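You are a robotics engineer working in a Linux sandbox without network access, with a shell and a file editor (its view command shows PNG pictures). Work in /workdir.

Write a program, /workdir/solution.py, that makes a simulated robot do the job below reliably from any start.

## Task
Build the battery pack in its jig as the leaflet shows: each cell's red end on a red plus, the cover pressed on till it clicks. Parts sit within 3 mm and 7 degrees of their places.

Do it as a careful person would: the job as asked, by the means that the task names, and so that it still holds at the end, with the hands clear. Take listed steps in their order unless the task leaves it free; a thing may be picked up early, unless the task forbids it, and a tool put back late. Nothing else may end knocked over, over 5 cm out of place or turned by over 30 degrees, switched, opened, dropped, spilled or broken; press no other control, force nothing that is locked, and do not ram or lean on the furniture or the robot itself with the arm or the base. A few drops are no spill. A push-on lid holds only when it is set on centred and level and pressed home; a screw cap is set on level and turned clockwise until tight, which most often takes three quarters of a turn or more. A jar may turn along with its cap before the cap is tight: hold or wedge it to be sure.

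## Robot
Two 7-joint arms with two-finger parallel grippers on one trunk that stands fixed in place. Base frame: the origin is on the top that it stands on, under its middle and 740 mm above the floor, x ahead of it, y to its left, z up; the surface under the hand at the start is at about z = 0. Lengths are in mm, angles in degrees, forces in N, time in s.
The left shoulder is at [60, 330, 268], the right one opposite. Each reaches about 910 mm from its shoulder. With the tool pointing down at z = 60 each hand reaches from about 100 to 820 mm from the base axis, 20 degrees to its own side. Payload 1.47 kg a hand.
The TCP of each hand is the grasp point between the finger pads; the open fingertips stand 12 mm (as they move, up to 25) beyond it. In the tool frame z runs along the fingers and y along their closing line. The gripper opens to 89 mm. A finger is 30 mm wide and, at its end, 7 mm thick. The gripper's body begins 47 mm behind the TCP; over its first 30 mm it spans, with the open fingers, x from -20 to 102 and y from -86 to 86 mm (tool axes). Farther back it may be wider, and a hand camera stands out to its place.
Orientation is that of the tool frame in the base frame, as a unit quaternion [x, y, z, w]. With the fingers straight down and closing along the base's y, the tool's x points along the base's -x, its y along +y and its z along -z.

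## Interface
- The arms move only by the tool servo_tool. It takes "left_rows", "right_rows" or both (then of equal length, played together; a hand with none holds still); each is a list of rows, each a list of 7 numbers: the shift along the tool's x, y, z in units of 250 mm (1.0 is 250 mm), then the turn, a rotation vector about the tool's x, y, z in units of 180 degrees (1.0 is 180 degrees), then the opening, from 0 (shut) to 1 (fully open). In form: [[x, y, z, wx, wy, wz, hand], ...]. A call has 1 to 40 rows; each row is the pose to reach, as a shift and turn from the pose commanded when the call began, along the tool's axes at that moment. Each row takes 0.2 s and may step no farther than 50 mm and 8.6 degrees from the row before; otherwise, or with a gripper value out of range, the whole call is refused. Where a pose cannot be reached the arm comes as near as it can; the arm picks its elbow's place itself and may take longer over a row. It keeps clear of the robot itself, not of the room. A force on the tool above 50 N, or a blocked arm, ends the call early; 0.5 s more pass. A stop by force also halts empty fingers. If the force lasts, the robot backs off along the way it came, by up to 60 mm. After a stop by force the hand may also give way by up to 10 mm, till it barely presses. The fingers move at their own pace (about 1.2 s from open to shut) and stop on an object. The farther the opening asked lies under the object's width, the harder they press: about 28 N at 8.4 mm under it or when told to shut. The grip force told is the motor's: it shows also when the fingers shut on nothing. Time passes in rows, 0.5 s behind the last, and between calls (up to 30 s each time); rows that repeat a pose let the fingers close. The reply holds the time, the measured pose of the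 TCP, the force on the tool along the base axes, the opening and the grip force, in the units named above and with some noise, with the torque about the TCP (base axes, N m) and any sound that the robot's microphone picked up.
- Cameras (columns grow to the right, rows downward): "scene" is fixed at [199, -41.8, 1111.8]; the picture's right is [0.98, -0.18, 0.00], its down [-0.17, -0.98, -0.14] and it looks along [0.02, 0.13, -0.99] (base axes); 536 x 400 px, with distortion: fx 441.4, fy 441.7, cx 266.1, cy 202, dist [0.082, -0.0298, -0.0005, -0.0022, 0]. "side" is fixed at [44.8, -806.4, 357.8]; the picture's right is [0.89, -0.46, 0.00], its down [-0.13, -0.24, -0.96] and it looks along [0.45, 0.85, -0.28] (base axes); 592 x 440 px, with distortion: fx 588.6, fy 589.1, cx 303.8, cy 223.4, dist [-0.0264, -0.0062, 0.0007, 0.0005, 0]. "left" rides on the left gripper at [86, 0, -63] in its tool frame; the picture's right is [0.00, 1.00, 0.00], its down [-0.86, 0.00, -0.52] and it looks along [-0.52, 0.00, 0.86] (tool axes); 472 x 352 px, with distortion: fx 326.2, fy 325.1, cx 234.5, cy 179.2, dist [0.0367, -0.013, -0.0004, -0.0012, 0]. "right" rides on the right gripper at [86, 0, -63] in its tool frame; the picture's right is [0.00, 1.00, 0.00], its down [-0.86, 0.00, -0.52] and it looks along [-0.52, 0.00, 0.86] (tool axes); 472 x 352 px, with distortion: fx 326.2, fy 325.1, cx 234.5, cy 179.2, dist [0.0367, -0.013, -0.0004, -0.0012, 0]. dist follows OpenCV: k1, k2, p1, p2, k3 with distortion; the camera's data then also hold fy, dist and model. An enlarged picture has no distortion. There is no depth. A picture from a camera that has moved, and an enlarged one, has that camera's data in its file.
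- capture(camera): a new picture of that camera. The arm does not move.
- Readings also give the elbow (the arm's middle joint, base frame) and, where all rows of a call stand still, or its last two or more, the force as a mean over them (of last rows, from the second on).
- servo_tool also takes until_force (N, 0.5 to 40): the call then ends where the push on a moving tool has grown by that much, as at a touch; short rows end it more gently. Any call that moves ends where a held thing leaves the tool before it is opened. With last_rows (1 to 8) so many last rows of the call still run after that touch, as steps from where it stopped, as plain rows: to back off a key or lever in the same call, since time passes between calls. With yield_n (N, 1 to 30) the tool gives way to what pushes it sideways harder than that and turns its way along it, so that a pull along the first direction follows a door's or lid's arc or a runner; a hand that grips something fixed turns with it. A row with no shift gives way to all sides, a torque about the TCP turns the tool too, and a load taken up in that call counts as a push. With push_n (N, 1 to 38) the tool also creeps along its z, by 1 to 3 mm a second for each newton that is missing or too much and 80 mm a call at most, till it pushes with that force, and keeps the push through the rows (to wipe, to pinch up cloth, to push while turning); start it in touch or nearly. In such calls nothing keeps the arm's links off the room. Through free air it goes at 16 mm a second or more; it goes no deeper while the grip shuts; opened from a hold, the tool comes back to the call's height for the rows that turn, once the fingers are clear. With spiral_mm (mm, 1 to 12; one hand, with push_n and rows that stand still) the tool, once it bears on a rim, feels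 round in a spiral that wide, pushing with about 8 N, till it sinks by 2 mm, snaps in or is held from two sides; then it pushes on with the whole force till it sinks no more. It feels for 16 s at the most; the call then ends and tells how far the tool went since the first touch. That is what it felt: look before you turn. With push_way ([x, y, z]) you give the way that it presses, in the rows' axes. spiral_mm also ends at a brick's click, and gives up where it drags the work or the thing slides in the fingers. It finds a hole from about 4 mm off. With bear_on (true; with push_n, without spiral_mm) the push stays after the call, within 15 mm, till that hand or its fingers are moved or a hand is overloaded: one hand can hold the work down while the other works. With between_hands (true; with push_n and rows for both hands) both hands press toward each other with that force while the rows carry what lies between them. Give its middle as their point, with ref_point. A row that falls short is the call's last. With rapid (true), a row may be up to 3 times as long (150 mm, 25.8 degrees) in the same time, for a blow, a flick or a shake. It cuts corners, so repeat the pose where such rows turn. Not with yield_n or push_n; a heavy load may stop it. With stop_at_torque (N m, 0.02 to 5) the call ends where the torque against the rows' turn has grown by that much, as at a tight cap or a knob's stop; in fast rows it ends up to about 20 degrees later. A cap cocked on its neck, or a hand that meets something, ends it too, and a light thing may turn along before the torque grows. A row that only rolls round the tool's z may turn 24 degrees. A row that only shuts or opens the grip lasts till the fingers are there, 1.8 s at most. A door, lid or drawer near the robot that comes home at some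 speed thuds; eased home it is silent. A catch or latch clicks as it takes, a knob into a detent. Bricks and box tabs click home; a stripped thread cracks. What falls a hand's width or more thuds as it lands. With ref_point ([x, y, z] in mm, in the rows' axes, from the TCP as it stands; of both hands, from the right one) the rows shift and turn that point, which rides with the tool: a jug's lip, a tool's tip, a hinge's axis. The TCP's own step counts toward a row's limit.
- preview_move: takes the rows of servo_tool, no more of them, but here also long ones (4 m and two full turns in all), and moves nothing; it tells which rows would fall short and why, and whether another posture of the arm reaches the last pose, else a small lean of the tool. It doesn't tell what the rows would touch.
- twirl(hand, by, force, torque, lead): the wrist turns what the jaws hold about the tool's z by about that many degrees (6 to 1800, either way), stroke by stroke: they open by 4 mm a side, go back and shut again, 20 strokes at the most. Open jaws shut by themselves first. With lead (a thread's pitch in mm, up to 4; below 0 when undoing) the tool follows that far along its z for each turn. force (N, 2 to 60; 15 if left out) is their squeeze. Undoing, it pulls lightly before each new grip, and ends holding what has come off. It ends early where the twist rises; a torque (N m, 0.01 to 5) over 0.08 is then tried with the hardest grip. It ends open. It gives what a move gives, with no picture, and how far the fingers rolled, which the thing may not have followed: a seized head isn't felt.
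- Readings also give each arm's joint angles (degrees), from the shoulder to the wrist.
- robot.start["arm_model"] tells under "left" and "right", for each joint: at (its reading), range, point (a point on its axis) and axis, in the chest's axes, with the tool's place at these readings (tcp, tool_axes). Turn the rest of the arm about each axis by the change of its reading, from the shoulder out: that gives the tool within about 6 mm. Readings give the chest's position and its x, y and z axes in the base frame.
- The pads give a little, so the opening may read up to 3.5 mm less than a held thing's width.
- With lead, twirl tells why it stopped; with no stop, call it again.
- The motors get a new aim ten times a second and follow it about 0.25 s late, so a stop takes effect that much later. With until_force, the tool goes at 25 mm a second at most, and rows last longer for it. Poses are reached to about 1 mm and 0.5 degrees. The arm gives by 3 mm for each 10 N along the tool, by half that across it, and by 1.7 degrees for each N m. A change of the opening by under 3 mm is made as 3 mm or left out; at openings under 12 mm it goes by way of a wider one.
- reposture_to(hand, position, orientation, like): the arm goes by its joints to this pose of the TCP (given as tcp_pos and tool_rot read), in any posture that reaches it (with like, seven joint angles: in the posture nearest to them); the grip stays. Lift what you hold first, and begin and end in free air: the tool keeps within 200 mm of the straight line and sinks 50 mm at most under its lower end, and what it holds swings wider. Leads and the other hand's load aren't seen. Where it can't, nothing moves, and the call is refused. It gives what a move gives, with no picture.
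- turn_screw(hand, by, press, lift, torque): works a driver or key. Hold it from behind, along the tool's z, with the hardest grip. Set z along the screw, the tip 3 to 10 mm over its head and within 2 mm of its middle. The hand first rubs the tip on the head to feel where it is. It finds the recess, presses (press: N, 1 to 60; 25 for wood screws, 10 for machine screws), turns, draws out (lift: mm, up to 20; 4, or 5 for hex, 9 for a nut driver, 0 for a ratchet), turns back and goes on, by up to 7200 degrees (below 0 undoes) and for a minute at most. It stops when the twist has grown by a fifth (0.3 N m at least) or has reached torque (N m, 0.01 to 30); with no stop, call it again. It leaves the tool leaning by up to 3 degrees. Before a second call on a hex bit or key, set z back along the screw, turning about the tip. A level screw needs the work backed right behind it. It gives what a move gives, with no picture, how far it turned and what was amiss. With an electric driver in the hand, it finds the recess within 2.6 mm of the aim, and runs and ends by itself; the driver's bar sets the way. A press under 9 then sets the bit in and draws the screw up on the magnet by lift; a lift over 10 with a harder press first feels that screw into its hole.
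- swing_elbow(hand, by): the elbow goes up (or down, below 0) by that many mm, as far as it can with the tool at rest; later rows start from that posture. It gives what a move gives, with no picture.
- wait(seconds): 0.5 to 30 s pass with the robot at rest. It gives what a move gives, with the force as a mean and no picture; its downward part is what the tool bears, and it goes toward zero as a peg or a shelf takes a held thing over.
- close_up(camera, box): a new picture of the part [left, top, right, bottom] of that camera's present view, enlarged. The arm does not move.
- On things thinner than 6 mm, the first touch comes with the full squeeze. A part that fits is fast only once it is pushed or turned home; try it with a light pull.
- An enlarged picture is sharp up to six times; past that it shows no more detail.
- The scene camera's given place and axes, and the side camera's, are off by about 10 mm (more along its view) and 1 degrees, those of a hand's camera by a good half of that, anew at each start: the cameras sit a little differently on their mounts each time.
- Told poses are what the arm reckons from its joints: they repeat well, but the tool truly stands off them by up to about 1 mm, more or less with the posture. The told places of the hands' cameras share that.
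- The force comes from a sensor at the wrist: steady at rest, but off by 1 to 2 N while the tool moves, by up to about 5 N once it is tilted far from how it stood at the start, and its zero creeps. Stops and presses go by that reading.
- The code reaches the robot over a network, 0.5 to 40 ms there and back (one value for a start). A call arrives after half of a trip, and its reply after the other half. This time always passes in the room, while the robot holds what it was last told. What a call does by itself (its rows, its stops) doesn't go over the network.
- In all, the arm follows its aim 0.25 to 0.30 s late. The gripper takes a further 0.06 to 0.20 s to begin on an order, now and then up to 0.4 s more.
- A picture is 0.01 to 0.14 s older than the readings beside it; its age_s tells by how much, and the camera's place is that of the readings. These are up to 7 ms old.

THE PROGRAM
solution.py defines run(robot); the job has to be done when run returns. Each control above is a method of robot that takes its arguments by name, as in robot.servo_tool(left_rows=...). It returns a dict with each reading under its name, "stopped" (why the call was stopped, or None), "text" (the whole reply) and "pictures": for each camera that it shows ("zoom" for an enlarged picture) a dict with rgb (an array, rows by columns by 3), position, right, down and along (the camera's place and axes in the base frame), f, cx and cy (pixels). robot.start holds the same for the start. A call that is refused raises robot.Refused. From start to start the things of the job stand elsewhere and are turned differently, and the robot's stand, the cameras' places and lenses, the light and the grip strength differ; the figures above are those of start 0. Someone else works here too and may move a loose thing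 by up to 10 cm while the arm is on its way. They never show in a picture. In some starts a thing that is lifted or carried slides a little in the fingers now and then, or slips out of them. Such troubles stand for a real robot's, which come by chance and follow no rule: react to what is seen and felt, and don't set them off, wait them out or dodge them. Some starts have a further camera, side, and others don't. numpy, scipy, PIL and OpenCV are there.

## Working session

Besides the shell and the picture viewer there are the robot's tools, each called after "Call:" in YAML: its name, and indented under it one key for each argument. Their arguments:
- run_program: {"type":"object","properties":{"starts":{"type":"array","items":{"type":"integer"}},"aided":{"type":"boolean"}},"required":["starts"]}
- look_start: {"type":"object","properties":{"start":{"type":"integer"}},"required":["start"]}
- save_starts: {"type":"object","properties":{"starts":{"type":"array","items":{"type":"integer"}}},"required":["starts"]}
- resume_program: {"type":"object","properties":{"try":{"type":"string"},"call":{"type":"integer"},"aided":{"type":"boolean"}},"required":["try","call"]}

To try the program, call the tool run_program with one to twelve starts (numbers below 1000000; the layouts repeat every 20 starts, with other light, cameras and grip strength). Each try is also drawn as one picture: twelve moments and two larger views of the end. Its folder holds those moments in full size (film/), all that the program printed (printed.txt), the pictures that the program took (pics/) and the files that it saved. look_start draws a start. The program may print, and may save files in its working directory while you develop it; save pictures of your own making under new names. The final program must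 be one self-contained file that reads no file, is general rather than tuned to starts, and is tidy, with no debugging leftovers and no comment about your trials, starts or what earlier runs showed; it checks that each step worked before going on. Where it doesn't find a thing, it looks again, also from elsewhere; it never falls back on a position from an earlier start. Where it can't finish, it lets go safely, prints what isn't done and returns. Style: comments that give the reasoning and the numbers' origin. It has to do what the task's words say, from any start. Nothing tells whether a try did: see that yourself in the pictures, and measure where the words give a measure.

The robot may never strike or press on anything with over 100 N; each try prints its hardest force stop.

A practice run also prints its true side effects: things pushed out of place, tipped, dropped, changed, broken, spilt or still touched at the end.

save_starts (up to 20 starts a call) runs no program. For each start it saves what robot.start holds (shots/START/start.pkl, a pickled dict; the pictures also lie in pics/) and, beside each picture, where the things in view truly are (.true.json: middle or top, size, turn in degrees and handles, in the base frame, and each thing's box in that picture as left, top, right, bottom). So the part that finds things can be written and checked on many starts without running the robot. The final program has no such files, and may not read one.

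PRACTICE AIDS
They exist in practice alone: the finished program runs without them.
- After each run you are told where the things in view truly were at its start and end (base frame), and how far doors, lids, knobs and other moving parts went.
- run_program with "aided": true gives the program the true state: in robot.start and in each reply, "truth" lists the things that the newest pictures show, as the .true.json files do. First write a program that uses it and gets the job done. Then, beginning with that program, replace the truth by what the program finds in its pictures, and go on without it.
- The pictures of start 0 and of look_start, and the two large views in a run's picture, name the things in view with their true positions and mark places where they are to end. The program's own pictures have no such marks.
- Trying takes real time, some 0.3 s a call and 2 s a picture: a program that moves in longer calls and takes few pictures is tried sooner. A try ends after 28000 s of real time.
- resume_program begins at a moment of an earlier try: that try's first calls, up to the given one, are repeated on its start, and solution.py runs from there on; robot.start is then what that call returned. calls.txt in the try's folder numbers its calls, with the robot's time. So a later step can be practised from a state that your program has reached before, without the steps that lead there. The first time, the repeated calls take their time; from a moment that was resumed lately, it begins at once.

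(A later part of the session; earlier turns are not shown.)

```bash
cd /workdir && cat src/30_pictures.py src/40_parts.py
```

```text
# ----------------------------------------------------------------------------- pictures

def ramp(value, low, high):
    return np.clip((value - low) / (high - low), 0, 1)


# Colours go by the shares of red, green and blue after balancing on the leaflet's paper,
# so shade does not matter, and by light: brightness as a multiple of the bench's.
# Each ramp lies midway between the thing and its neighbours:
#   bench .285 .33 .385    wood .42 .34 .24    red .60 .21 .19    strip .46 .40 .14
#   cell  .23  .48 .29     board .26 .43 .31   cover .23 .38 .39, in glare .30 .35 .35
COLOURS = {
    'red': lambda r, g, b, light: ramp(r - g, .13, .27),
    'green': lambda r, g, b, light: np.minimum(ramp(g - b, .0, .06), ramp(g - r, .0, .10)),
    'teal': lambda r, g, b, light: np.minimum.reduce(
        [ramp(g, .336, .358), ramp(b - r, .0, .04), ramp(b - g, -.06, -.03)]),
    'yellow': lambda r, g, b, light: np.minimum(ramp(g - b, .13, .21), ramp(r - g, -.08, -.02)),
    'wood': lambda r, g, b, light: np.minimum(ramp(r - b, .06, .12), ramp(r - g, .2, .15)),
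    'bench': lambda r, g, b, light: np.minimum(ramp(b - r, .04, .06), ramp(g, .35, .34)),
    'white': lambda r, g, b, light: np.minimum.reduce(
        [ramp(light, 1.1, 1.4), ramp(r - g, -.035, -.02), ramp(r - b, .12, .09)]),
    'dark': lambda r, g, b, light: ramp(light, .65, .4),
}


def told_camera(picture):
    axes = np.array([picture[name] for name in ('right', 'down', 'along')]).T
    return pose(picture['position'], Rotation.from_matrix(axes).as_matrix())


class View:
    """A picture of the hand camera, with the tool pose and the opening it was taken at."""

    def __init__(self, picture, eye, opening):
        self.eye, self.opening, self.rgb = eye, opening, picture['rgb']
        self.tool = told_camera(picture) @ inverse(eye.told_mount)
        self.lens = np.array([[picture['f'], 0, picture['cx']],
                              [0, picture.get('fy', picture['f']), picture['cy']], [0, 0, 1]], float)
        self.distortion = np.array(picture.get('dist', np.zeros(5)), float)
        self.size = np.array(self.rgb.shape[1::-1])
        self.colours = {}

    @property
    def camera(self):
        return self.tool @ self.eye.mount

    def project(self, points):
        seen = carried(inverse(self.camera), points)
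        x, y = (seen[:, :2] / np.maximum(seen[:, 2:], 1)).T
        k1, k2, p1, p2, _ = self.distortion
        square = np.minimum(x * x + y * y, 1.2)      # the lens model holds only within the picture
        swell = 1 + k1 * square + k2 * square ** 2
        bent = np.c_[x * swell + 2 * p1 * x * y + p2 * (square + 2 * x * x),
                     y * swell + 2 * p2 * x * y + p1 * (square + 2 * y * y)]
        return bent * self.lens.diagonal()[:2] + self.lens[:2, 2]

    def at_height(self, pixels, height):
        """Where the rays through these pixels meet a level plane."""
        flat = cv2.undistortPoints(np.array(pixels, float).reshape(-1, 1, 2), self.lens, self.distortion)[:, 0]
        camera = self.camera
        rays = np.c_[flat, np.ones(len(flat))] @ camera[:3, :3].T
        return camera[:3, 3] + rays * (height - camera[2, 3]) / rays[:, 2:]

    def scale(self, points):
        """Pixels to the millimetre at these points."""
        return self.lens[0, 0] / np.maximum(carried(inverse(self.camera), points)[:, 2], 1)

    def shows(self, points, margin=3):
        """Which points lie in the picture and not behind a finger."""
        pixels = self.project(points)
        shown = ((pixels > margin) & (pixels < self.size - 1 - margin)).all(axis=1)
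        origin = self.eye.mount[:3, 3]
        rays = carried(inverse(self.tool), points) - origin + 1e-9
        for box in finger_boxes(self.opening + 2):
            hits = (np.array(box)[:, None] - origin) / rays
            enter, leave = hits.min(axis=0).max(axis=1), hits.max(axis=0).min(axis=1)
            shown &= (enter > leave) | (enter > 1)
        return shown

    def colour(self, names):
        """How much each pixel looks like one of the named colours, from 0 to 1."""
        if names not in self.colours:
            rgb = cv2.GaussianBlur(self.rgb.astype(np.float32), (0, 0), 0.7) * self.eye.gains
            total = rgb.sum(axis=2) + 15      # pulls the noisy hue of near black toward grey
            shares = (rgb.transpose(2, 0, 1) + 5) / total
            bench = total[COLOURS['bench'](*shares, 1) > .5]
            level = np.median(bench) if bench.size > total.size / 20 else 300      # usual exposure
            scores = [COLOURS[name](*shares, total / level) for name in names.split()]
            self.colours[names] = np.minimum(sum(scores), 1).astype(np.float32)
        return self.colours[names]

    def sample(self, image, pixels):
        pixels = np.atleast_3d(np.asarray(pixels, np.float32).T).T
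        return cv2.remap(image, pixels[..., 0], pixels[..., 1], cv2.INTER_LINEAR, borderMode=cv2.BORDER_REPLICATE)

    def drawn(self, solids):
        """Mask of convex solids given by their corners in the base frame."""
        mask = np.zeros(self.size[::-1], np.uint8)
        for solid in solids:
            hull = cv2.convexHull(np.int32(np.clip(self.project(solid), -3000, 3000) * 16))
            cv2.fillConvexPoly(mask, hull, 1, shift=4)
        return mask > 0

    def fingers(self):
        return self.drawn([carried(self.tool, corners(*box)) for box in finger_boxes(self.opening)])

    def blobs(self, mask, height):
        """The patches of a mask: each with its middle on a level plane and its area in mm2."""
        _, labels, stats, middles = cv2.connectedComponentsWithStats(mask.astype(np.uint8))
        for label in np.flatnonzero(stats[1:, cv2.CC_STAT_AREA] >= 12) + 1:
            middle = self.at_height(middles[label], height)
            yield labels == label, middle[0], stats[label, cv2.CC_STAT_AREA] / self.scale(middle)[0] ** 2


class Eye:
    """The hand camera: its true place on the tool and its colour balance."""

    def __init__(self, robot, arm):
        self.robot, self.arm = robot, arm
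        self.told_mount = inverse(arm.tool) @ told_camera(robot.start['pictures'][arm.side])
        self.mount, self.gains = self.told_mount, np.ones(3, np.float32)
        self.whole = View(robot.start['pictures'][arm.side], self, arm.opening)

    def look(self, points=None, margin=8):
        """A picture, enlarged on these points and a margin in mm if they are given."""
        self.arm.rest()      # a picture lags the readings, so the arm has to stand
        if points is None:
            picture = self.robot.capture(camera=self.arm.side)['pictures'][self.arm.side]
        else:
            self.whole.tool = self.arm.tool
            pixels, size = self.whole.project(points), self.whole.size
            rim = margin * self.whole.scale(points).max()
            low, high = np.clip([pixels.min(axis=0) - rim, pixels.max(axis=0) + rim], 0, size)
            half = size / 2 * max(((high - low) / size).max(), 1 / 6)      # sharp up to six times
            middle = np.clip((low + high) / 2, half, size - half)
            box = [int(edge) for edge in np.r_[middle - half, middle + half]]
            picture = self.robot.close_up(camera=self.arm.side, box=box)['pictures']['zoom']
        return View(picture, self, self.arm.opening)

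    def balance(self, views):
        """The brightest fiftieth of the bench's pictures is the leaflet's white paper."""
        pixels = np.vstack([view.rgb.reshape(-1, 3) for view in views])
        pixels = pixels[pixels.max(axis=1) < 250]
        darkest = pixels.min(axis=1)
        white = np.median(pixels[darkest >= np.percentile(darkest, 98)], axis=0)
        self.gains = np.float32(white.mean() / white)


# -------------------------------------------------------------------------------- parts

def slab(half_x, half_y, heights, radius=0.0, x=0.0):
    """Corners of a level block with rounded upright edges."""
    arc = [(half_x - radius + radius * math.cos(a), half_y - radius + radius * math.sin(a))
           for a in np.linspace(0, math.pi / 2, 4 if radius else 1)]
    return np.array([(x + u * sx, v * sy, z) for u, v in arc for sx in (1, -1) for sy in (1, -1) for z in heights])


def barrel(rings):
    """Corners of a round body along y, from (y, radius) pairs."""
    return np.array([(radius * math.cos(a), y, radius * math.sin(a))
                     for y, radius in rings for a in np.linspace(0, 2 * math.pi, 32, endpoint=False)])


class Part:
    """A kind of part.  Its solids are convex and make up its outline; the patch, of another
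    colour, tells its ends apart; rests are the poses it may lie in, apart from its heading."""

    def __init__(self, name, colour, solids, rests, patch=None, patch_colour=None):
        self.name, self.colour, self.solids, self.rests = name, colour, solids, rests
        self.patch, self.patch_colour = patch, patch_colour
        self.points = np.vstack(solids + ([] if patch is None else [patch]))
        self.low, self.high = self.points.min(axis=0), self.points.max(axis=0)
        self.middle = (self.low + self.high) / 2
        self.box = corners(self.low, self.high)


CELL = Part('cell', 'green red', [barrel([(-32.5, 8.6), (-31.7, 9.3), (31.7, 9.3), (32.5, 8.6)])],
            rests=[pose((0, 0, 15.3)), pose((0, 0, 9.3))],      # in the rack, on the bench
            patch=barrel([(18.8, 9.3), (32.5, 9.3)]), patch_colour='red')
STRIP = Part('contact strip', 'yellow', [slab(53, 1.2, (0, 19)), slab(13, 1.2, (18, 32))],
             rests=[pose((0, 0, 4)), pose((0, 16, 1.6), rot('x', 90))])      # in the stand, flat
BOARD = Part('circuit board', 'green', [slab(61.7, 28, (0, 2))], rests=[pose()],
             patch=slab(15, 17, (2, 13), x=23.5), patch_colour='white')
BUTTON = Part('release button', 'red', [np.vstack([slab(6, 13, (0, 42)), slab(3, 10, (46,))])],
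              rests=[pose(), pose((-23, 0, 6), rot('y', 90)), pose((0, 23, 13), rot('x', 90))])
COVER = Part('cover', 'teal', [np.vstack([slab(76, 43.5, (0, 27), 5), slab(73, 40.5, (30,), 4)]),
                               slab(48, 23.2, (30, 42), x=8), slab(45, 26, (39, 42), x=5)],
             rests=[pose()], patch=slab(8, 15.2, (30,), x=-60.4), patch_colour='dark')


def outline(part, place, view):
    """Points, 2 mm apart, on the visible border of the part's colour, and for each the
    direction in the picture that leads out of it."""
    shapes = part.solids + ([part.patch] if part.patch_colour in ('white', 'dark') else [])
    flats = [np.float32(view.project(carried(place, shape))) for shape in shapes]
    hulls = [cv2.convexHull(flat, returnPoints=False)[:, 0] for flat in flats]
    points, normals = [], []
    for k, (shape, flat, hull) in enumerate(zip(shapes, flats, hulls)):
        inward = shape is part.patch
        for a, b in zip(hull, np.roll(hull, -1)):
            count = max(1, round(np.linalg.norm(shape[b] - shape[a]) / 2))
            edge = shape[a] + np.outer((np.arange(count) + .5) / count, shape[b] - shape[a])
            normal = unit(np.array([flat[b, 1] - flat[a, 1], flat[a, 0] - flat[b, 0]]) + 1e-9)
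            for point, pixel in zip(edge, view.project(carried(place, edge)) + normal):
                if inward == any(cv2.pointPolygonTest(flats[other][hulls[other]], tuple(pixel), False) > 0
                                 for other in range(len(shapes)) if other != k):
                    points.append(point)
                    normals.append(-normal if inward else normal)
    points, normals = np.array(points), np.array(normals)
    shown = view.shows(carried(place, points))
    return points[shown], normals[shown]


def edges(part, place, view, reach):
    """Searches across the outline, reach mm either way, for where the part's colour ends.
    Gives the points, their normals, the pixels found and whether an edge was there."""
    points, normals = outline(part, place, view)
    if not len(points):
        return points, normals, normals, np.zeros(0, bool)
    pixels = view.project(carried(place, points))
    scale = view.scale(carried(place, [part.middle]))[0]
    span, width = max(4, round(2 * reach * scale)), max(4, round(1.4 * scale))      # in half pixels
    steps = np.arange(-span - width + .5, span + width) / 2
    profiles = view.sample(view.colour(part.colour), pixels[:, None] + steps[:, None] * normals[:, None])
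    sums = np.pad(profiles.cumsum(axis=1), ((0, 0), (1, 0)))
    falls = (2 * sums[:, width:-width] - sums[:, :-2 * width] - sums[:, 2 * width:]) / width
    shifts = np.arange(-span, span + 1)
    best = (falls * (1 - .3 * (shifts / span) ** 2)).argmax(axis=1)
    pixels = pixels + shifts[best][:, None] / 2 * normals
    # Blur carries a hue outward onto dark ground, so the edge is put where the plain
    # colour is midway between its two sides, 3 pixels off.
    steps = np.arange(-7.5, 8) / 2
    for _ in range(2):
        across = view.sample(np.float32(view.rgb), pixels[:, None] + steps[:, None] * normals[:, None])
        inner, outer = across[:, :3].mean(axis=1, keepdims=True), across[:, -3:].mean(axis=1, keepdims=True)
        share = ((across - outer) * (inner - outer)).sum(axis=2) / (((inner - outer) ** 2).sum(axis=2) + 1)
        pixels = pixels + np.clip((np.clip(share, 0, 1) - .5).sum(axis=1) / 2, -1, 1)[:, None] * normals
    return points, normals, pixels, falls.max(axis=1) > .3


def fit(part, views, guess, spread, frame=None, reaches=(6, 4, 2, 1.2, 1.2)):
    """Moves a part's outline onto its edges in the pictures.  spread says how far the guess
    may be off along and about the axes of frame (the base if none).  Gives the pose and
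    the share of the outline that then lies on an edge."""
    frame = pose(carried(guess, part.middle)) if frame is None else frame
    local = inverse(frame) @ guess
    six, spread = np.zeros(6), np.array(spread, float)

    def misses(values, found):
        place = frame @ nudge(values) @ local
        return np.concatenate([((view.project(carried(place, points)) - pixels) * normals).sum(axis=1)
                               / view.scale(carried(place, points))
                               for view, (points, normals, pixels, _) in zip(views, found)])

    for reach in reaches:
        found = [edges(part, frame @ nudge(six) @ local, view, reach) for view in views]
        there = np.concatenate([entry[3] for entry in found])
        if there.sum() < 6:
            return guess, 0.0
        for _ in range(3):
            miss = misses(six, found)
            slopes = np.array([misses(six + step, found) - miss for step in np.eye(6) * .05]).T / .05
            # An edge is good to about 0.3 mm; neighbouring points err together.
            weights = there / (1 + (miss / (reach / 3)) ** 2) ** 2 / .3 ** 2 / max(1, there.sum() / 40)
            normal = slopes.T @ (slopes * weights[:, None]) + np.diag(spread ** -2)
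            six -= np.linalg.solve(normal, slopes.T @ (weights * miss) + six / spread ** 2)
    place = frame @ nudge(six) @ local
    near = max(.5, 1 / views[0].scale(carried(place, [part.middle]))[0])
    return place, (there & (abs(misses(six, found)) < near)).mean()


def likeness(part, place, view, blob, hidden):
    """Overlap of the part's picture with a blob, as a share of both together."""
    body = view.drawn([carried(place, solid) for solid in part.solids])
    if part.patch is None:
        return (body & blob).sum() / max(1, ((body | blob) & ~hidden).sum())
    patch = view.drawn([carried(place, part.patch)])
    marked = view.colour(part.patch_colour) > .5
    plain = blob & ~marked if part.patch_colour in part.colour else blob
    agree = (body & ~patch & plain).sum() + (patch & marked & ~hidden).sum()
    return agree / max(1, ((body | patch | blob) & ~hidden).sum())


def sightings(part, view, hidden):
    """Poses in which a picture shows this kind of part, each with a score up to 1."""
    kernel = np.ones((3, 3) if part is not STRIP else (5, 5))      # a strip is cut up by its discs
    mask = cv2.morphologyEx(np.uint8((view.colour(part.colour) > .5) & ~hidden), cv2.MORPH_CLOSE, kernel)
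    sides = np.sort(part.high - part.low)
    found = []
    for blob, _, area in view.blobs(mask, 10):
        if not .25 * sides[0] * sides[1] < area < 2.5 * sides[1] * sides[2]:
            continue
        rim = np.zeros(blob.shape, np.uint8)
        cv2.fillConvexPoly(rim, cv2.convexHull(cv2.findNonZero(np.uint8(blob))), 1)
        moments = cv2.moments(rim, True)
        pixel = moments['m10'] / moments['m00'], moments['m01'] / moments['m00']
        for rank, rest in enumerate(part.rests):
            middle = carried(rest, part.middle)
            ground = view.at_height(pixel, middle[2])[0]
            tries = [pose(ground, rot('z', yaw)) @ pose(-middle) @ rest for yaw in range(0, 360, 10)]
            place = max(tries, key=lambda place: likeness(part, place, view, blob, hidden))
            if likeness(part, place, view, blob, hidden) > .3:
                place, support = fit(part, [view], place, (20, 20, .05, .05, .05, 15), reaches=(12, 8, 5, 3, 2))
                seen = view.shows(carried(place, part.box)).mean()
                trust = .5 + .3 * support + .1 * seen + .1 * (rank == 0)
                found.append((likeness(part, place, view, blob, hidden) * trust, place))
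    return found
```

```bash
cd /workdir && cat src/50_jig.py src/60_room.py
```

```text
# ---------------------------------------------------------------------------------- jig

# The shell's frame lies on the bench under its middle: x points away from the button's
# pocket, y toward the side with three plus marks.
BAYS = 9.1 + 22.3 * np.arange(-2, 3)
FLOOR = 10.1
MARKS = np.array([(x, y, FLOOR) for x in BAYS for y in (24.2, -24.2)])
PLUSES = MARKS[[0, 3, 4, 7, 8]]


def find_shell(view):
    """The shell's pose from the zigzag of its five red squares (16 mm wide), or None.
    The leaflet's picture of it has another size and no wood around it."""
    red = cv2.morphologyEx(np.uint8(view.colour('red') > .4), cv2.MORPH_CLOSE, np.ones((5, 5)))
    spots = np.array([middle for _, middle, area in view.blobs(red, FLOOR) if 90 < area < 400])
    for first, last in itertools.permutations(spots, 2):
        if abs(np.linalg.norm(last - first) - (BAYS[4] - BAYS[0])) < 9:
            turn = rot('z', math.degrees(math.atan2(*(last - first)[1::-1])))
            shell = pose((first + last) / 2 - turn @ PLUSES[2], turn)
            misses = np.linalg.norm(carried(shell, PLUSES)[:, None] - spots, axis=2).min(axis=1)
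            plate = view.project(carried(shell, [(x, y, 7) for x in (-60, -20, 20, 60) for y in (-51, 51)]))
            if misses.max() < 6 and view.sample(view.colour('wood'), plate).mean() > .3:
                return shell
    return None


def find_marks(view):
    """The white plus and minus marks in a picture: their places in the shell and their pixels."""
    shell = find_shell(view)
    if shell is None:
        return []
    rgb = cv2.GaussianBlur(view.rgb.astype(np.float32), (0, 0), 0.7)
    pale = rgb[..., 1:].min(axis=2)      # low on red, on grey and on black
    inside = view.drawn([carried(shell, slab(57, 35, (FLOOR,), x=BAYS[2]))])
    brightest = np.percentile(pale[inside], 99)
    bars = carried(shell, np.vstack([MARKS + (x, y, 0) for x in (-8, 8) for y in (-8, 8)]))
    whole = view.shows(bars).reshape(4, -1).all(axis=0)
    found = []
    for blob, middle, area in view.blobs(pale > .72 * brightest, FLOOR):
        distances = np.linalg.norm(carried(shell, MARKS) - middle, axis=1)
        k = distances.argmin()
        if whole[k] and distances[k] < 10 and 15 < area < 60:      # a minus has 27 mm2, a plus 48
            found.append((MARKS[k], np.argwhere(blob).mean(axis=0)[::-1]))
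    return found


def calibrate(eye, views, shell):
    """Finds the shell and the camera's true mount together, from the marks in several views.
    Gives the shell's pose and the marks' remaining scatter in mm."""
    found = [(view, *map(np.array, zip(*marks))) for view in views if (marks := find_marks(view))]
    if len(found) < 3:
        raise Trouble('too few marks of the shell were seen')

    def misses(values):
        eye.mount = eye.told_mount @ nudge(values[:6])
        place = shell @ pose((*values[6:8], 0), rot('z', values[8]))
        gaps = [(view.project(carried(place, marks)) - pixels) / view.scale(carried(place, marks))[:, None]
                for view, marks, pixels in found]
        # The mount is stated to be off by about 6 mm and 0.6 degrees; a mark is good to 0.3 mm.
        return np.r_[np.concatenate(gaps).ravel(), values[:6] / (6, 6, 6, .6, .6, .6) * .3]

    values = least_squares(misses, np.zeros(9), loss='soft_l1', f_scale=.4).x
    dbg('cal', values, [len(e[1]) for e in found])
    return shell @ pose((*values[6:8], 0), rot('z', values[8])), np.sqrt((misses(values)[:-6] ** 2).mean())


# --------------------------------------------------------------------------------- room

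TRAVEL_HEIGHT = 62.0      # nothing on the bench but the leaflets stands higher than 57 mm


def lattice(low, high, spacing=6):
    """Points that fill a box."""
    axes = [np.linspace(a, b, 1 + math.ceil((b - a) / spacing)) for a, b in zip(low, high)]
    return np.stack(np.meshgrid(*axes), axis=-1).reshape(-1, 3)


def gap(cloud, tool, boxes):
    """Least distance from a cloud of points to boxes that ride on the tool."""
    local = carried(inverse(tool), cloud)
    local = local[np.linalg.norm(local, axis=1) < 320]
    if not len(local):
        return 50.0
    return min(np.linalg.norm(local - np.clip(local, low, high), axis=1).min() for low, high in boxes)


def lowest(tool, boxes):
    return carried(tool, np.vstack([corners(*box) for box in boxes]))[:, 2].min()


def flipped(joints):
    return bool(abs(joints[4]) > 90)


class Room:
    """The tall things that the hand has to keep clear of, and moves between them."""

    def __init__(self, arm, shoulders):
        self.arm, self.shoulders = arm, shoulders
        rings = [(*shoulder[:2], 55) for shoulder in shoulders] + [(-40, 0, 35), (0, 0, 35), (40, 0, 35)]
        self.body = np.array([(x + radius * math.cos(a), y + radius * math.sin(a), z)      # columns, mast
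                              for x, y, radius in rings for a in np.arange(0, 6.2, .3) for z in range(0, 280, 15)])
        self.leaflets, self.tall = [], self.body

    def map_leaflets(self, views):
        """Finds the ground that some picture shows covered by paper and none shows as bench.
        Its straight near edge is a leaflet's foot."""
        cells = np.stack(np.meshgrid(np.arange(150, 900, 5), np.arange(-900, 700, 5), [0]), axis=-1)[:, :, 0]
        ground = cells.reshape(-1, 3)
        paper, bench = np.zeros((2, len(ground)), bool)
        for view in views:
            white = cv2.morphologyEx(np.uint8(view.colour('white') > .5), cv2.MORPH_CLOSE, np.ones((5, 5)))
            sheets = np.zeros(white.shape, bool)
            for blob, middle, area in view.blobs(white, 0):
                if area > 6000 and all(np.linalg.norm((middle - s)[:2]) > 200 for s in self.shoulders):
                    sheets |= blob
            shown = view.shows(ground)
            u, v = np.round(view.project(ground[shown])).astype(int).T
            paper[shown] |= sheets[v, u]
            bench[shown] |= cv2.erode(view.colour('bench'), np.ones((3, 3)))[v, u] > .8
        mask = cv2.morphologyEx(np.uint8(paper & ~bench).reshape(cells.shape[:2]), cv2.MORPH_CLOSE, np.ones((7, 7)))
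        count, labels = cv2.connectedComponents(mask)
        self.leaflets = []
        for label in range(1, count):
            covered = cells[labels == label]
            depths = {yaw: covered @ rot('z', yaw)[:, 0] for yaw in range(-30, 31)}
            yaw = max(depths, key=lambda yaw: (depths[yaw] < depths[yaw].min() + 12).sum())
            foot = covered[depths[yaw] < depths[yaw].min() + 12] @ rot('z', yaw)
            if len(covered) > 400 and np.ptp(foot[:, 1]) > 60:
                # The easel is 195 mm deep and 265 mm high; its sheet leans back by 20 degrees.
                near, left, right = foot[:, 0].min(), foot[:, 1].max(), foot[:, 1].min()
                wedge = np.vstack([lattice((near + .3 * z, right, z), (near + 195, left, z), 14)
                                   for z in range(0, 281, 14)])
                skin = (wedge[:, 0] < near + .3 * wedge[:, 2] + 1) | np.isin(wedge[:, 1], (left, right))
                self.leaflets.append(wedge[skin | (wedge[:, 2] == 280)] @ rot('z', yaw).T)
        self.tall = np.vstack([self.body, *self.leaflets])

    def hidden(self, view):
        """Mask of the fingers and the leaflets, whose pictures show the parts too."""
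        ahead = [wedge[carried(inverse(view.camera), wedge)[:, 2] > 30] for wedge in self.leaflets]
        return view.fingers() | view.drawn([points for points in ahead if len(points)])

    def postures(self, tool, wrists=(False, True)):
        """Unlike postures that reach a pose, with their costs, best first: off the joints'
        limits, in one upright plane (the told pose then errs alike each time), elbow high.
        wrists says whether the wrist may be flipped, as it must be close to the shoulder."""
        kinematics = self.arm.kinematics

        def cost(joints):
            twist = abs(joints[4])
            return (np.maximum(20 - kinematics.margins(joints), 0).sum() * 3 + .2 * abs(joints[2])
                    + .3 * min(twist, 180 - twist) + 60 * flipped(joints) - .2 * kinematics.forward(joints)[1][2]
                    + .02 * abs(joints - self.arm.joints).sum())

        best = []
        for joints in sorted((q for q in kinematics.postures(tool) if flipped(q) in wrists), key=cost):
            if all(abs(joints - other).max() > 25 for _, other in best):
                best.append((cost(joints), joints))
        return best[:5]

    def way_clear(self, joints, boxes):
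        """Whether the hand stays high and off the tall things along a line in joint space."""
        count = 4 + int(abs(joints - self.arm.joints).max() / 8)
        tools = [self.arm.kinematics.forward(q)[0] for q in np.linspace(self.arm.joints, joints, count)]
        heights = [lowest(tool, boxes) for tool in tools]
        if min(heights) < min(TRAVEL_HEIGHT, heights[0] - 1):
            return False
        gaps = [gap(self.tall, tool, boxes) for tool in tools]
        return min(gaps) >= min(20, gaps[0] - 1, gaps[-1] - 1) and gaps[-1] > 3

    def swing(self, joints):
        """Goes to a posture; in three legs where the robot finds the swing too wide for one."""
        return self.arm.jump(joints) or all(
            self.arm.jump(leg) for leg in np.linspace(self.arm.joints, joints, 4)[1:])

    def travel(self, goal, load=(), onward=None, wrists=(False,)):
        """Takes the tool to a pose, as low as the way allows, and in a posture from which it
        can go straight on to onward.  load holds the boxes of what is carried."""
        arm = self.arm
        boxes = hand_boxes(arm.opening) + list(load)
        dead_ends = []
        for lift in (0, 40, 100, 200):
            rise = goal[2, 3] + lift - arm.aim[2, 3]
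            for _, joints in self.postures(raised(goal, lift), wrists):
                if any(abs(joints - other).max() < 25 for other in dead_ends):
                    continue
                if lift and rise > 5 and not self.way_clear(joints, boxes):
                    arm.line(raised(arm.aim, rise))
                    rise = 0
                if self.way_clear(joints, boxes) and self.swing(joints):
                    if (not lift or arm.can_reach(goal) and arm.line(goal)) and (
                            onward is None or arm.can_reach(onward)):
                        return True
                    dead_ends.append(joints)
                    if len(dead_ends) == 3:
                        return False
        return False
```

```bash
cd /workdir && cat src/70_job.py; cat dev/harness.py dev/lib.py dev/ev.sh dev/build.sh
```

```text
# ---------------------------------------------------------------------------------- job

class Grip:
    """A way to hold a part: the width between the pads, the height of the fingertips and the
    hand's heading in the part's frame.  A spare grip only serves to set the part aside."""

    def __init__(self, width, tips, yaw, x=0.0, penalty=0.0, spare=False):
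        self.width, self.penalty, self.spare = width, penalty, spare
        self.tool = pose((x, 0, tips + tip_reach(width)), downward(yaw))
        self.opening = width + 10


GRIPS = {
    # By the ends, since neighbours leave no room at the sides; the tips just pass the axis.
    CELL: [Grip(65, -1, yaw) for yaw in (0, 180)] + [Grip(18.6, -4, yaw, spare=True) for yaw in (90, -90)],
    STRIP: [Grip(2.4, 20.5, yaw) for yaw in (0, 180)],
    BOARD: [Grip(34, 5, yaw, 23.5) for yaw in (0, 180)] + [Grip(30, 5, yaw, 23.5, 20) for yaw in (90, -90)],
    BUTTON: [Grip(12, 30, yaw) for yaw in (90, -90)] + [Grip(26, 30, yaw, 0, 40) for yaw in (0, 180)],
    COVER: [Grip(52, 32, 0, -8), Grip(52, 32, 180, 8)] + [Grip(52, 32, yaw, x, 40, spare=True) for yaw in (0, 180) for x in (-24, 30)],
}


class Step:
    """One part and its seat in the shell's frame."""

    def __init__(self, name, part, seat, lead, short=0.0, search=(1, 1)):
        self.name, self.part, self.seat, self.lead, self.short, self.search = name, part, seat, lead, short, search


def cell_step(bay):
    turn = rot('z', 180 * (bay % 2))      # a cell's y points to its red end
    return Step(f'the cell in bay {bay + 1}', CELL, pose((BAYS[bay], 0, FLOOR + 9.3), turn), 22, short=7, search=(0, 1))


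STEPS = [cell_step(bay) for bay in (0, 2, 4, 1, 3)] + [
    Step('the far contact strip', STRIP, pose((BAYS[2], 36.4, FLOOR)), 22),
    Step('the near contact strip', STRIP, pose((BAYS[2], -36.4, FLOOR)), 22),
    Step('the circuit board', BOARD, pose((BAYS[2], 0, 30.5)), 16),
    Step('the release button', BUTTON, pose((-61, 0, FLOOR)), 26),
    Step('the cover', COVER, pose((0, 0, 19.5)), 42)]

# x, y and pitch of the tool for pictures of the whole bench, from above the leaflet's top.
VIEWPOINTS = [(270, -350, -15), (330, -350, 10), (270, -110, -15), (300, 0, 15), (270, 130, -15)]
VIEW_HEIGHT = 380

Sighting = namedtuple('Sighting', 'score part place')


def alike(part, place, like):
    """Of the poses in which a part looks the same, the one nearest to like."""
    places = [place, place @ pose(turn=rot('z', 180))] if part in (STRIP, BUTTON) else [place]
    return min(places, key=lambda other: apart(other, like)[1])


def covers(part, place, point, margin=4):
    """Whether a point lies over or under the part."""
    outline = cv2.convexHull(np.float32(carried(place, part.box)[:, :2]))
    return cv2.pointPolygonTest(outline, (float(point[0]), float(point[1])), True) > -margin


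def bounds(points):
    return points.min(axis=0), points.max(axis=0)


class Job:
    def __init__(self, robot):
        self.robot = robot
        self.arm, self.left = Arm(robot, 'right'), Arm(robot, 'left')
        self.eye = Eye(robot, self.arm)
        self.room = Room(self.arm, [self.arm.kinematics.shoulder, self.left.kinematics.shoulder])
        self.shell = None
        self.loose = []        # sightings of the parts that lie about
        self.vacated = []      # the same for the places that parts were taken from
        self.done = []

    # ---- looking

    def overview(self, x, y, pitch):
        if self.room.travel(pose((x, y, VIEW_HEIGHT), downward(0, pitch))):
            return [self.eye.look()]
        return []

    def survey(self):
        arm = self.arm
        self.left.jump(np.r_[0, -10, 0, 35, 0, 120, self.left.joints[6]])      # upright, out of the way
        arm.line(raised(arm.aim, VIEW_HEIGHT - arm.aim[2, 3]))
        views = [view for point in VIEWPOINTS for view in self.overview(*point)]
        self.eye.balance(views)
        self.room.map_leaflets(views)
        shells = [shell for view in views if (shell := find_shell(view)) is not None]
        if not shells:
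            raise GiveUp('the shell was not found')
        self.measure_jig(shells[0])
        self.room.map_leaflets(views)
        for view in views:
            self.note(view, GRIPS, forget=False)
        dbg('loose', [(round(s.score, 2), s.part.name, carried(s.place, s.part.middle).round().tolist(), round(heading(s.place)), round(slant(s.place))) for s in self.loose])

    def measure_jig(self, shell):
        views = []
        for x, y, z, yaw in ((-30, 10, 290, 90), (30, 10, 150, 90), (0, 0, 190, 0), (0, -10, 150, -90), (0, 0, 190, 180)):
            if self.room.travel(shell @ pose((BAYS[2] + x, y, z), downward(yaw))):
                views.append(self.eye.look(carried(shell, MARKS), 32))
        self.shell, scatter = calibrate(self.eye, views, shell)
        dbg('shell', self.shell[:2, 3], heading(self.shell), scatter)

    def note(self, view, parts, forget=True):
        """Brings the list of loose parts up to date with a picture.  Where two sightings
        overlap the better one stands, so a cell's red end is not taken for the button."""
        hidden = self.room.hidden(view)
        fresh = [Sighting(score, part, place) for part in parts for score, place in sightings(part, view, hidden)]
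        older = [old for old in self.loose if not (
            forget and old.part in parts and view.shows(carried(old.place, [old.part.middle]), 20).all())]
        self.loose = []
        for new in sorted(older + fresh, key=lambda entry: -entry.score):
            middle = carried(new.place, new.part.middle)
            taken = self.loose + [Sighting(1, step.part, self.shell @ step.seat) for step in self.done if step.part is new.part]
            if new.score > .45 and not any(covers(old.part, old.place, middle, 2) for old in taken):
                self.loose.append(new)
        if forget:
            dbg('note', [(round(s.score, 2), carried(s.place, s.part.middle).round().tolist(), round(heading(s.place)), round(slant(s.place))) for s in self.loose if s.part in parts])

    def choose(self, part):
        """The loose part to take next: of those seen about equally well, the nearest to the jig."""
        points = sorted(VIEWPOINTS, key=lambda point: np.linalg.norm(self.arm.tool[:2, 3] - point[:2]))
        while not any(entry.part is part for entry in self.loose):
            if not points:
                raise Trouble(f'no loose {part.name} was seen')
            self.arm.set_opening(FULL_OPENING)
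            for view in self.overview(*points.pop(0)):
                self.note(view, [part])
        seen = [entry for entry in self.loose if entry.part is part]
        return min((entry.place for entry in seen if entry.score > .75 * seen[0].score),
                   key=lambda place: np.linalg.norm(place[:2, 3] - self.shell[:2, 3]))

    # ---- taking

    def clutter(self, part, place):
        """Points of all that is on the bench, except the part at this place."""
        middle = carried(place, part.middle)
        things = [carried(entry.place, lattice(entry.part.low, entry.part.high)) for entry in self.loose
                  if entry.score > .55 and not (entry.part is part and covers(part, entry.place, middle))]
        return np.vstack([self.room.tall, *things])

    def grips_for(self, part, place):
        """The grips that fit the part where it lies, best first, each with the wrist it needs."""
        cloud, options = self.clutter(part, place), []
        for grip in GRIPS[part]:
            tool, boxes = place @ grip.tool, hand_boxes(grip.opening)
            room = min(gap(cloud, raised(tool, height), boxes) for height in (0, 30, 60))
            if tool[2, 2] < -.4 and lowest(tool, boxes) > 0 and room > 1:
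                for flip in (False, True):
                    for cost, _ in self.room.postures(tool, (flip,))[:1]:
                        cost += grip.penalty + 3 * max(0, 25 - room) + 500 * (flip or grip.spare)
                        options.append((cost, grip, flip))
        return [option[1:] for option in sorted(options, key=lambda option: option[0])]

    def approach(self, part, place):
        """Brings the hand over a part, with a grip that the arm can go down to."""
        for grip, flip in self.grips_for(part, place):
            self.arm.set_opening(grip.opening)
            if self.room.travel(raised(place @ grip.tool, 110), onward=place @ grip.tool, wrists=(flip,)):
                return grip
        self.loose = [entry for entry in self.loose if entry.place is not place]
        raise Trouble(f'the {part.name} lies out of reach')

    def take(self, part):
        """Finds a part, grips and lifts it.  Gives the grip and the part's pose in the tool."""
        arm = self.arm
        place = self.choose(part)
        grip = self.approach(part, place)
        self.note(self.eye.look(), [part])
        near = [alike(part, entry.place, place) for entry in self.loose if entry.part is part]
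        near = [other for other in near if np.less(apart(other, place), (15, 20)).all()]
        if not near:
            raise Trouble(f'the {part.name} is no longer where it was')
        place = near[0]
        above = carried(place, part.box)[:, 2].max() + 10 - lowest(place @ grip.tool, finger_boxes(grip.opening))
        if not arm.line(raised(place @ grip.tool, above), 15, until=8):
            raise Trouble(f'the hand was stopped above the {part.name}')
        view = self.eye.look(carried(place, part.box), 15)
        place, support = fit(part, [view], place, (5, 5, .05, .05, .05, 5))
        show(part, place, view, 'near', support)
        if support < .4:
            raise Trouble(f'the {part.name} is not where it was expected')
        arm.line(raised(place @ grip.tool, above - 4))
        if not arm.line(place @ grip.tool, 3, until=5):
            raise Trouble(f'the fingers met something on their way to the {part.name}')
        arm.set_opening(grip.width - 10)
        arm.rest()
        if not -3.5 < arm.opening - grip.width < 1.5 or arm.opening < 1.2:
            raise Trouble(f'the fingers did not close on the {part.name}')
        arm.held_width = arm.opening
        middle = carried(place, part.middle)
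        self.loose = [entry for entry in self.loose if not (entry.part is part and covers(part, entry.place, middle))]
        self.vacated.append(Sighting(1, part, place))
        held = self.in_hand(part, inverse(arm.tool) @ place, fresh=True)
        arm.line(raised(arm.aim, 24), 6)
        arm.line(raised(arm.aim, TRAVEL_HEIGHT + 8 - carried(arm.aim @ held, part.box)[:, 2].min()), 15)
        return grip, held

    def in_hand(self, part, held, fresh=False):
        """The part's pose in the tool.  Closing pads centre and square it; after that it can
        only slide and turn between them, and is taken to have done so only if the picture
        says so, because one picture tells a slide along the line of sight poorly."""
        view = self.eye.look(carried(self.arm.tool @ held, part.box), 10)
        frame = view.tool @ pose((0, 0, tip_reach(self.arm.opening) - 4))
        spread = (.5, 1, .1, 1, .05, 2) if fresh else (.3, .3, .1, .3, .05, .3)
        place, support = fit(part, [view], view.tool @ held, spread, frame, reaches=(3, 2, 1.2, 1.2))
        slid, slid_support = fit(part, [view], view.tool @ held, (3, .5, 4, .5, 8 * (part is not CELL) + .01, .5), frame)
        points, normals = outline(part, slid, view)
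        shift = abs(((view.project(carried(slid, points)) - view.project(carried(place, points))) * normals).sum(axis=1)
                    / view.scale(carried(slid, points))).max(initial=0)
        rel = lambda p: six_of(inverse(frame) @ p @ inverse(view.tool @ held) @ frame)
        if not fresh and shift > .6 and slid_support >= support:
            dbg('SLID', shift, support, rel(place))
            place, support = slid, slid_support
        show(part, place, view, 'grip' if fresh else 'hand', support, rel(place), shift, rel(slid)[[0, 2, 4]])
        return inverse(view.tool) @ place

    def set_aside(self, part, grip, held):
        """Puts a part down where the usual grip and posture can take it: a cell into a free
        groove of the rack, since it would roll, anything else on the nearest free bench."""
        arm = self.arm
        origin = self.vacated.pop().place
        spots = [entry.place for entry in self.vacated if entry.part is part and part in (CELL, STRIP)]
        if not spots:
            shifts = [(x, y, 0) for x in range(-200, 201, 20) for y in range(-200, 201, 20)]
            spots = [pose(shift) @ origin for shift in sorted(shifts, key=np.linalg.norm)]
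        cloud = np.vstack([self.clutter(part, origin), carried(self.shell, lattice((-90, -55, 0), (90, 55, 30)))])
        load = [bounds(carried(held, part.box))]
        for spot in spots:
            tool = spot @ inverse(held)
            reaches = [np.linalg.norm((tool[:3, 3] - shoulder)[:2]) for shoulder in self.room.shoulders]
            if 250 < reaches[0] < 650 and reaches[1] > 170 and spot[0, 3] > 170 and gap(cloud, tool, hand_boxes(grip.opening) + load) > 12:
                above = raised(tool, TRAVEL_HEIGHT + 8 - carried(spot, part.box)[:, 2].min())
                if self.room.travel(above, load, tool, (flipped(arm.joints),)):
                    break
        else:
            raise GiveUp(f'there is no room to put the {part.name} down')
        arm.line(raised(tool, 12), 12, until=8)
        arm.line(raised(tool, -3), 2, until=4)
        self.loose.insert(0, Sighting(.9, part, spot))
        self.release(grip.width)

    def release(self, width):
        self.arm.set_opening(width + 5)
        self.arm.rest()
        self.arm.line(raised(self.arm.aim, 32), 8)
        self.arm.line(raised(self.arm.aim, 80))

    # ---- placing

    def put(self, step, grip, held):
        arm, part = self.arm, step.part
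        load = [bounds(carried(held, part.box))]
        seat = alike(part, self.shell @ step.seat, arm.aim @ held)
        height = TRAVEL_HEIGHT + 8 - carried(seat, part.box)[:, 2].min()
        if not self.room.travel(raised(seat @ inverse(held), height), load):
            raise GiveUp('no way to the jig was found')
        held = self.in_hand(part, held)
        arm.line(raised(seat @ inverse(held), step.lead), 12, until=8)
        held = self.in_hand(part, held)
        tool = seat @ inverse(held)
        shifts = [(x * step.search[0] * 1.5, y * step.search[1]) for x, y in ((0, 0), (0, .9), (0, -.9), (1, 0), (-1, 0), (0, 1.8), (0, -1.8))]
        for x, y in shifts:
            aim = pose(self.shell[:3, :3] @ (x, y, 0)) @ tool
            arm.line(raised(aim, step.lead - 2))
            arm.line(raised(aim, step.short if step.short else -2), 1, until=5)
            arm.rest()
            off = self.shell[:3, :3].T @ ((arm.tool @ held)[:3, 3] - seat[:3, 3])
            dbg('lowered', x, y, off, arm.force)
            if off[2] < step.short + (1.5 if step.short else 2.5) or part is COVER:
                break
        if part is COVER:
            arm.servo(arm.rows_to(arm.aim, 1) * 15, push_n=30)
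            dbg(arm.reply['text'])
            arm.aim = arm.tool
        self.release(grip.width)
        arm.set_opening(FULL_OPENING)
        view = self.eye.look(carried(seat, part.box), 15)
        place, support = fit(part, [view], seat, (3, 3, 3, 5, 5 * (part is not CELL) + .01, 5))
        show(part, place, view, 'seated', support, six_of(inverse(seat) @ place))

    def build(self):
        self.survey()
        for step in STEPS:
            for attempt in range(6):
                try:
                    dbg('=====', step.name)
                    grip, held = self.take(step.part)
                    if grip.spare or flipped(self.arm.joints):
                        dbg('ASIDE')
                        self.set_aside(step.part, grip, held)
                        continue
                    self.put(step, grip, held)
                    self.done.append(step)
                    break
                except Trouble as trouble:
                    dbg('TROUBLE', trouble)
                    print(step.name, trouble)
                    if self.arm.held_width:
                        raise GiveUp('holding')
                    self.arm.set_opening(self.arm.opening + 6)
                    self.arm.line(raised(self.arm.aim, max(0, 170 - self.arm.aim[2, 3])))
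                    self.arm.set_opening(FULL_OPENING)
                    self.note(self.eye.look(), [step.part])
            else:
                raise GiveUp('x')


def run(robot):
    job = Job(robot)
    try:
        job.build()
    except GiveUp as reason:
        print('Not done:', reason)


# ===== development harness (not part of the final program) =====
import pickle as _pk, time as _tm
class _Rec:
    def __init__(s, robot):
        s.fits = []; s._r = robot; s.start = robot.start; s.Refused = robot.Refused; s.log = [('start', {}, robot.start)]; s.f = open('calls.log', 'w')
    def __getattr__(s, name):
        fn = getattr(s._r, name)
        def call(**k):
            try:
                r = fn(**k)
            except s.Refused as e:
                s.log.append((name, k, str(e))); print(len(s.log)-1, name, 'REFUSED', e, {a: np.round(b, 1).tolist() for a, b in k.items() if a in ('position', 'like')}, file=s.f, flush=True); raise
            s.log.append((name, k, r))
            opt = {a: b for a, b in k.items() if not a.endswith('rows') and a not in ('hand', 'position', 'orientation', 'like', 'camera')}
            if 'right_tcp_pos' in r:
                extra = {a: b for a, b in r.items() if not a.startswith(('left', 'right_', 'chest', 'right joints')) and a not in ('stopped', 'text', 'time', 'truth', 'pictures')}
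                print(len(s.log)-1, name[:5], opt or '', 't', r['time'], r['right_tcp_pos'], 'f', r['right_force'], 'w', r['right_gripper_width'], r['right_gripper_force'], 'q', np.round(r['right_joint angles']).astype(int).tolist(), (r['stopped'] or '')[:150], extra or '', file=s.f, flush=True)
            else:
                print(len(s.log)-1, name[:7], opt or '', r['text'][:220] if name == 'preview_move' else '', file=s.f, flush=True)
            return r
        return call
_REC = None
def dbg(*a):
    a = [str(x).replace("np.float64", "") if isinstance(x, list) else x for x in a]
    if _REC is not None:
        with np.printoptions(precision=2, suppress=True, linewidth=200):
            print('   #', *a, file=_REC.f, flush=True)
_run = run
def run(robot):
    global _REC
    _REC = _Rec(robot)
    try:
        _run(_REC)
    finally:
        _pk.dump(_REC.log, open('log.pkl', 'wb')); _pk.dump(_REC.fits, open('fits.pkl', 'wb'))
def show(part, place, view, tag, *more):
    im = np.ascontiguousarray(view.rgb[..., ::-1]).copy()
    pts, nrm, pix, ok = edges(part, place, view, 1.2)
    if len(pts):
        for p, q, o in zip(view.project(carried(place, pts)), pix, ok):
            cv2.circle(im, tuple(np.int32(p * 16)), 20, (255, 255, 255) if o and np.linalg.norm(p - q) < max(1, .5 * view.scale(carried(place, [part.middle]))[0]) else (255, 0, 255), -1, cv2.LINE_AA, 4)
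    n = len(_REC.log) - 1
    _REC.fits.append((n, tag, part.name, place))
    cv2.putText(im, f'{n} {tag} {more[0]:.2f}', (4, 14), 0, .5, (255, 255, 255), 1, cv2.LINE_AA)
    cv2.imwrite(f'fit{n:03d}_{tag}.png', im)
    tr = [r for _, _, r in _REC.log if isinstance(r, dict) and r.get('truth')]
    err = ''
    if tr:
        c = carried(place, part.middle)
        ts = [t for t in tr[-1]['truth'] if part.name.split()[-1] in t['name']]
        if ts:
            t = min(ts, key=lambda t: np.linalg.norm(c - t['centre']))
            err = f"truth err {(c - t['centre']).round(1)} yaw {wrap(heading(place) - t['yaw']):.1f} tilt {t['tilt']}"
    dbg(tag, part.name, *[np.round(m, 2) for m in more], err)
import sys,glob,pickle,os
sys.path.insert(0,'/workdir/dev')
exec(''.join(open(f).read() for f in sorted(glob.glob('/workdir/src/*.py'))))
from util import save
np.set_printoptions(precision=2,suppress=True,linewidth=170)
def dbg(*a): pass
class Fake:
    def __init__(s,start): s.start=start
def load(prefix):
    d=glob.glob(f'/workdir/runs/{prefix}') or glob.glob(f'/workdir/runs/{prefix}*'); log=pickle.load(open(d[0]+'/log.pkl','rb'))
    r=Fake(log[0][2]); arm=Arm(r,'right'); eye=Eye(r,arm); views=[]; w=88.8
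    for i,(n,k,rep) in enumerate(log):
        if isinstance(rep,dict) and 'right_gripper_width' in rep: w=rep['right_gripper_width']
        if n in('capture','close_up') and k['camera']=='right':
            v=View(list(rep['pictures'].values())[0],eye,w); v.truth=rep.get('truth'); v.call=i; views.append(v)
    eye.balance(views[:5])
    return log,arm,eye,views
def grid(ims,cols):
    ims=[cv2.resize(np.uint8(i),(472,352)) for i in ims]
    while len(ims)%cols: ims.append(np.zeros_like(ims[0]))
    return np.vstack([np.hstack(ims[i:i+cols]) for i in range(0,len(ims),cols)])
PAL=dict(red=(255,0,0),green=(0,255,0),teal=(0,200,255),yellow=(255,255,0),white=(255,255,255),dark=(70,0,70))
def classes(v): return np.clip(sum(v.colour(n)[...,None]*np.array(c) for n,c in PAL.items()),0,255)
#!/bin/bash
# events around troubles: dev/ev.sh run [before]
grep -B${2:-2} -E 'TROUBLE|SLID' /workdir/runs/$1/calls.log | cut -c1-${3:-170}
#!/bin/bash
cd /workdir && cat src/*.py dev/harness.py > solution.py && python3 -m py_compile solution.py && wc -l solution.py
```

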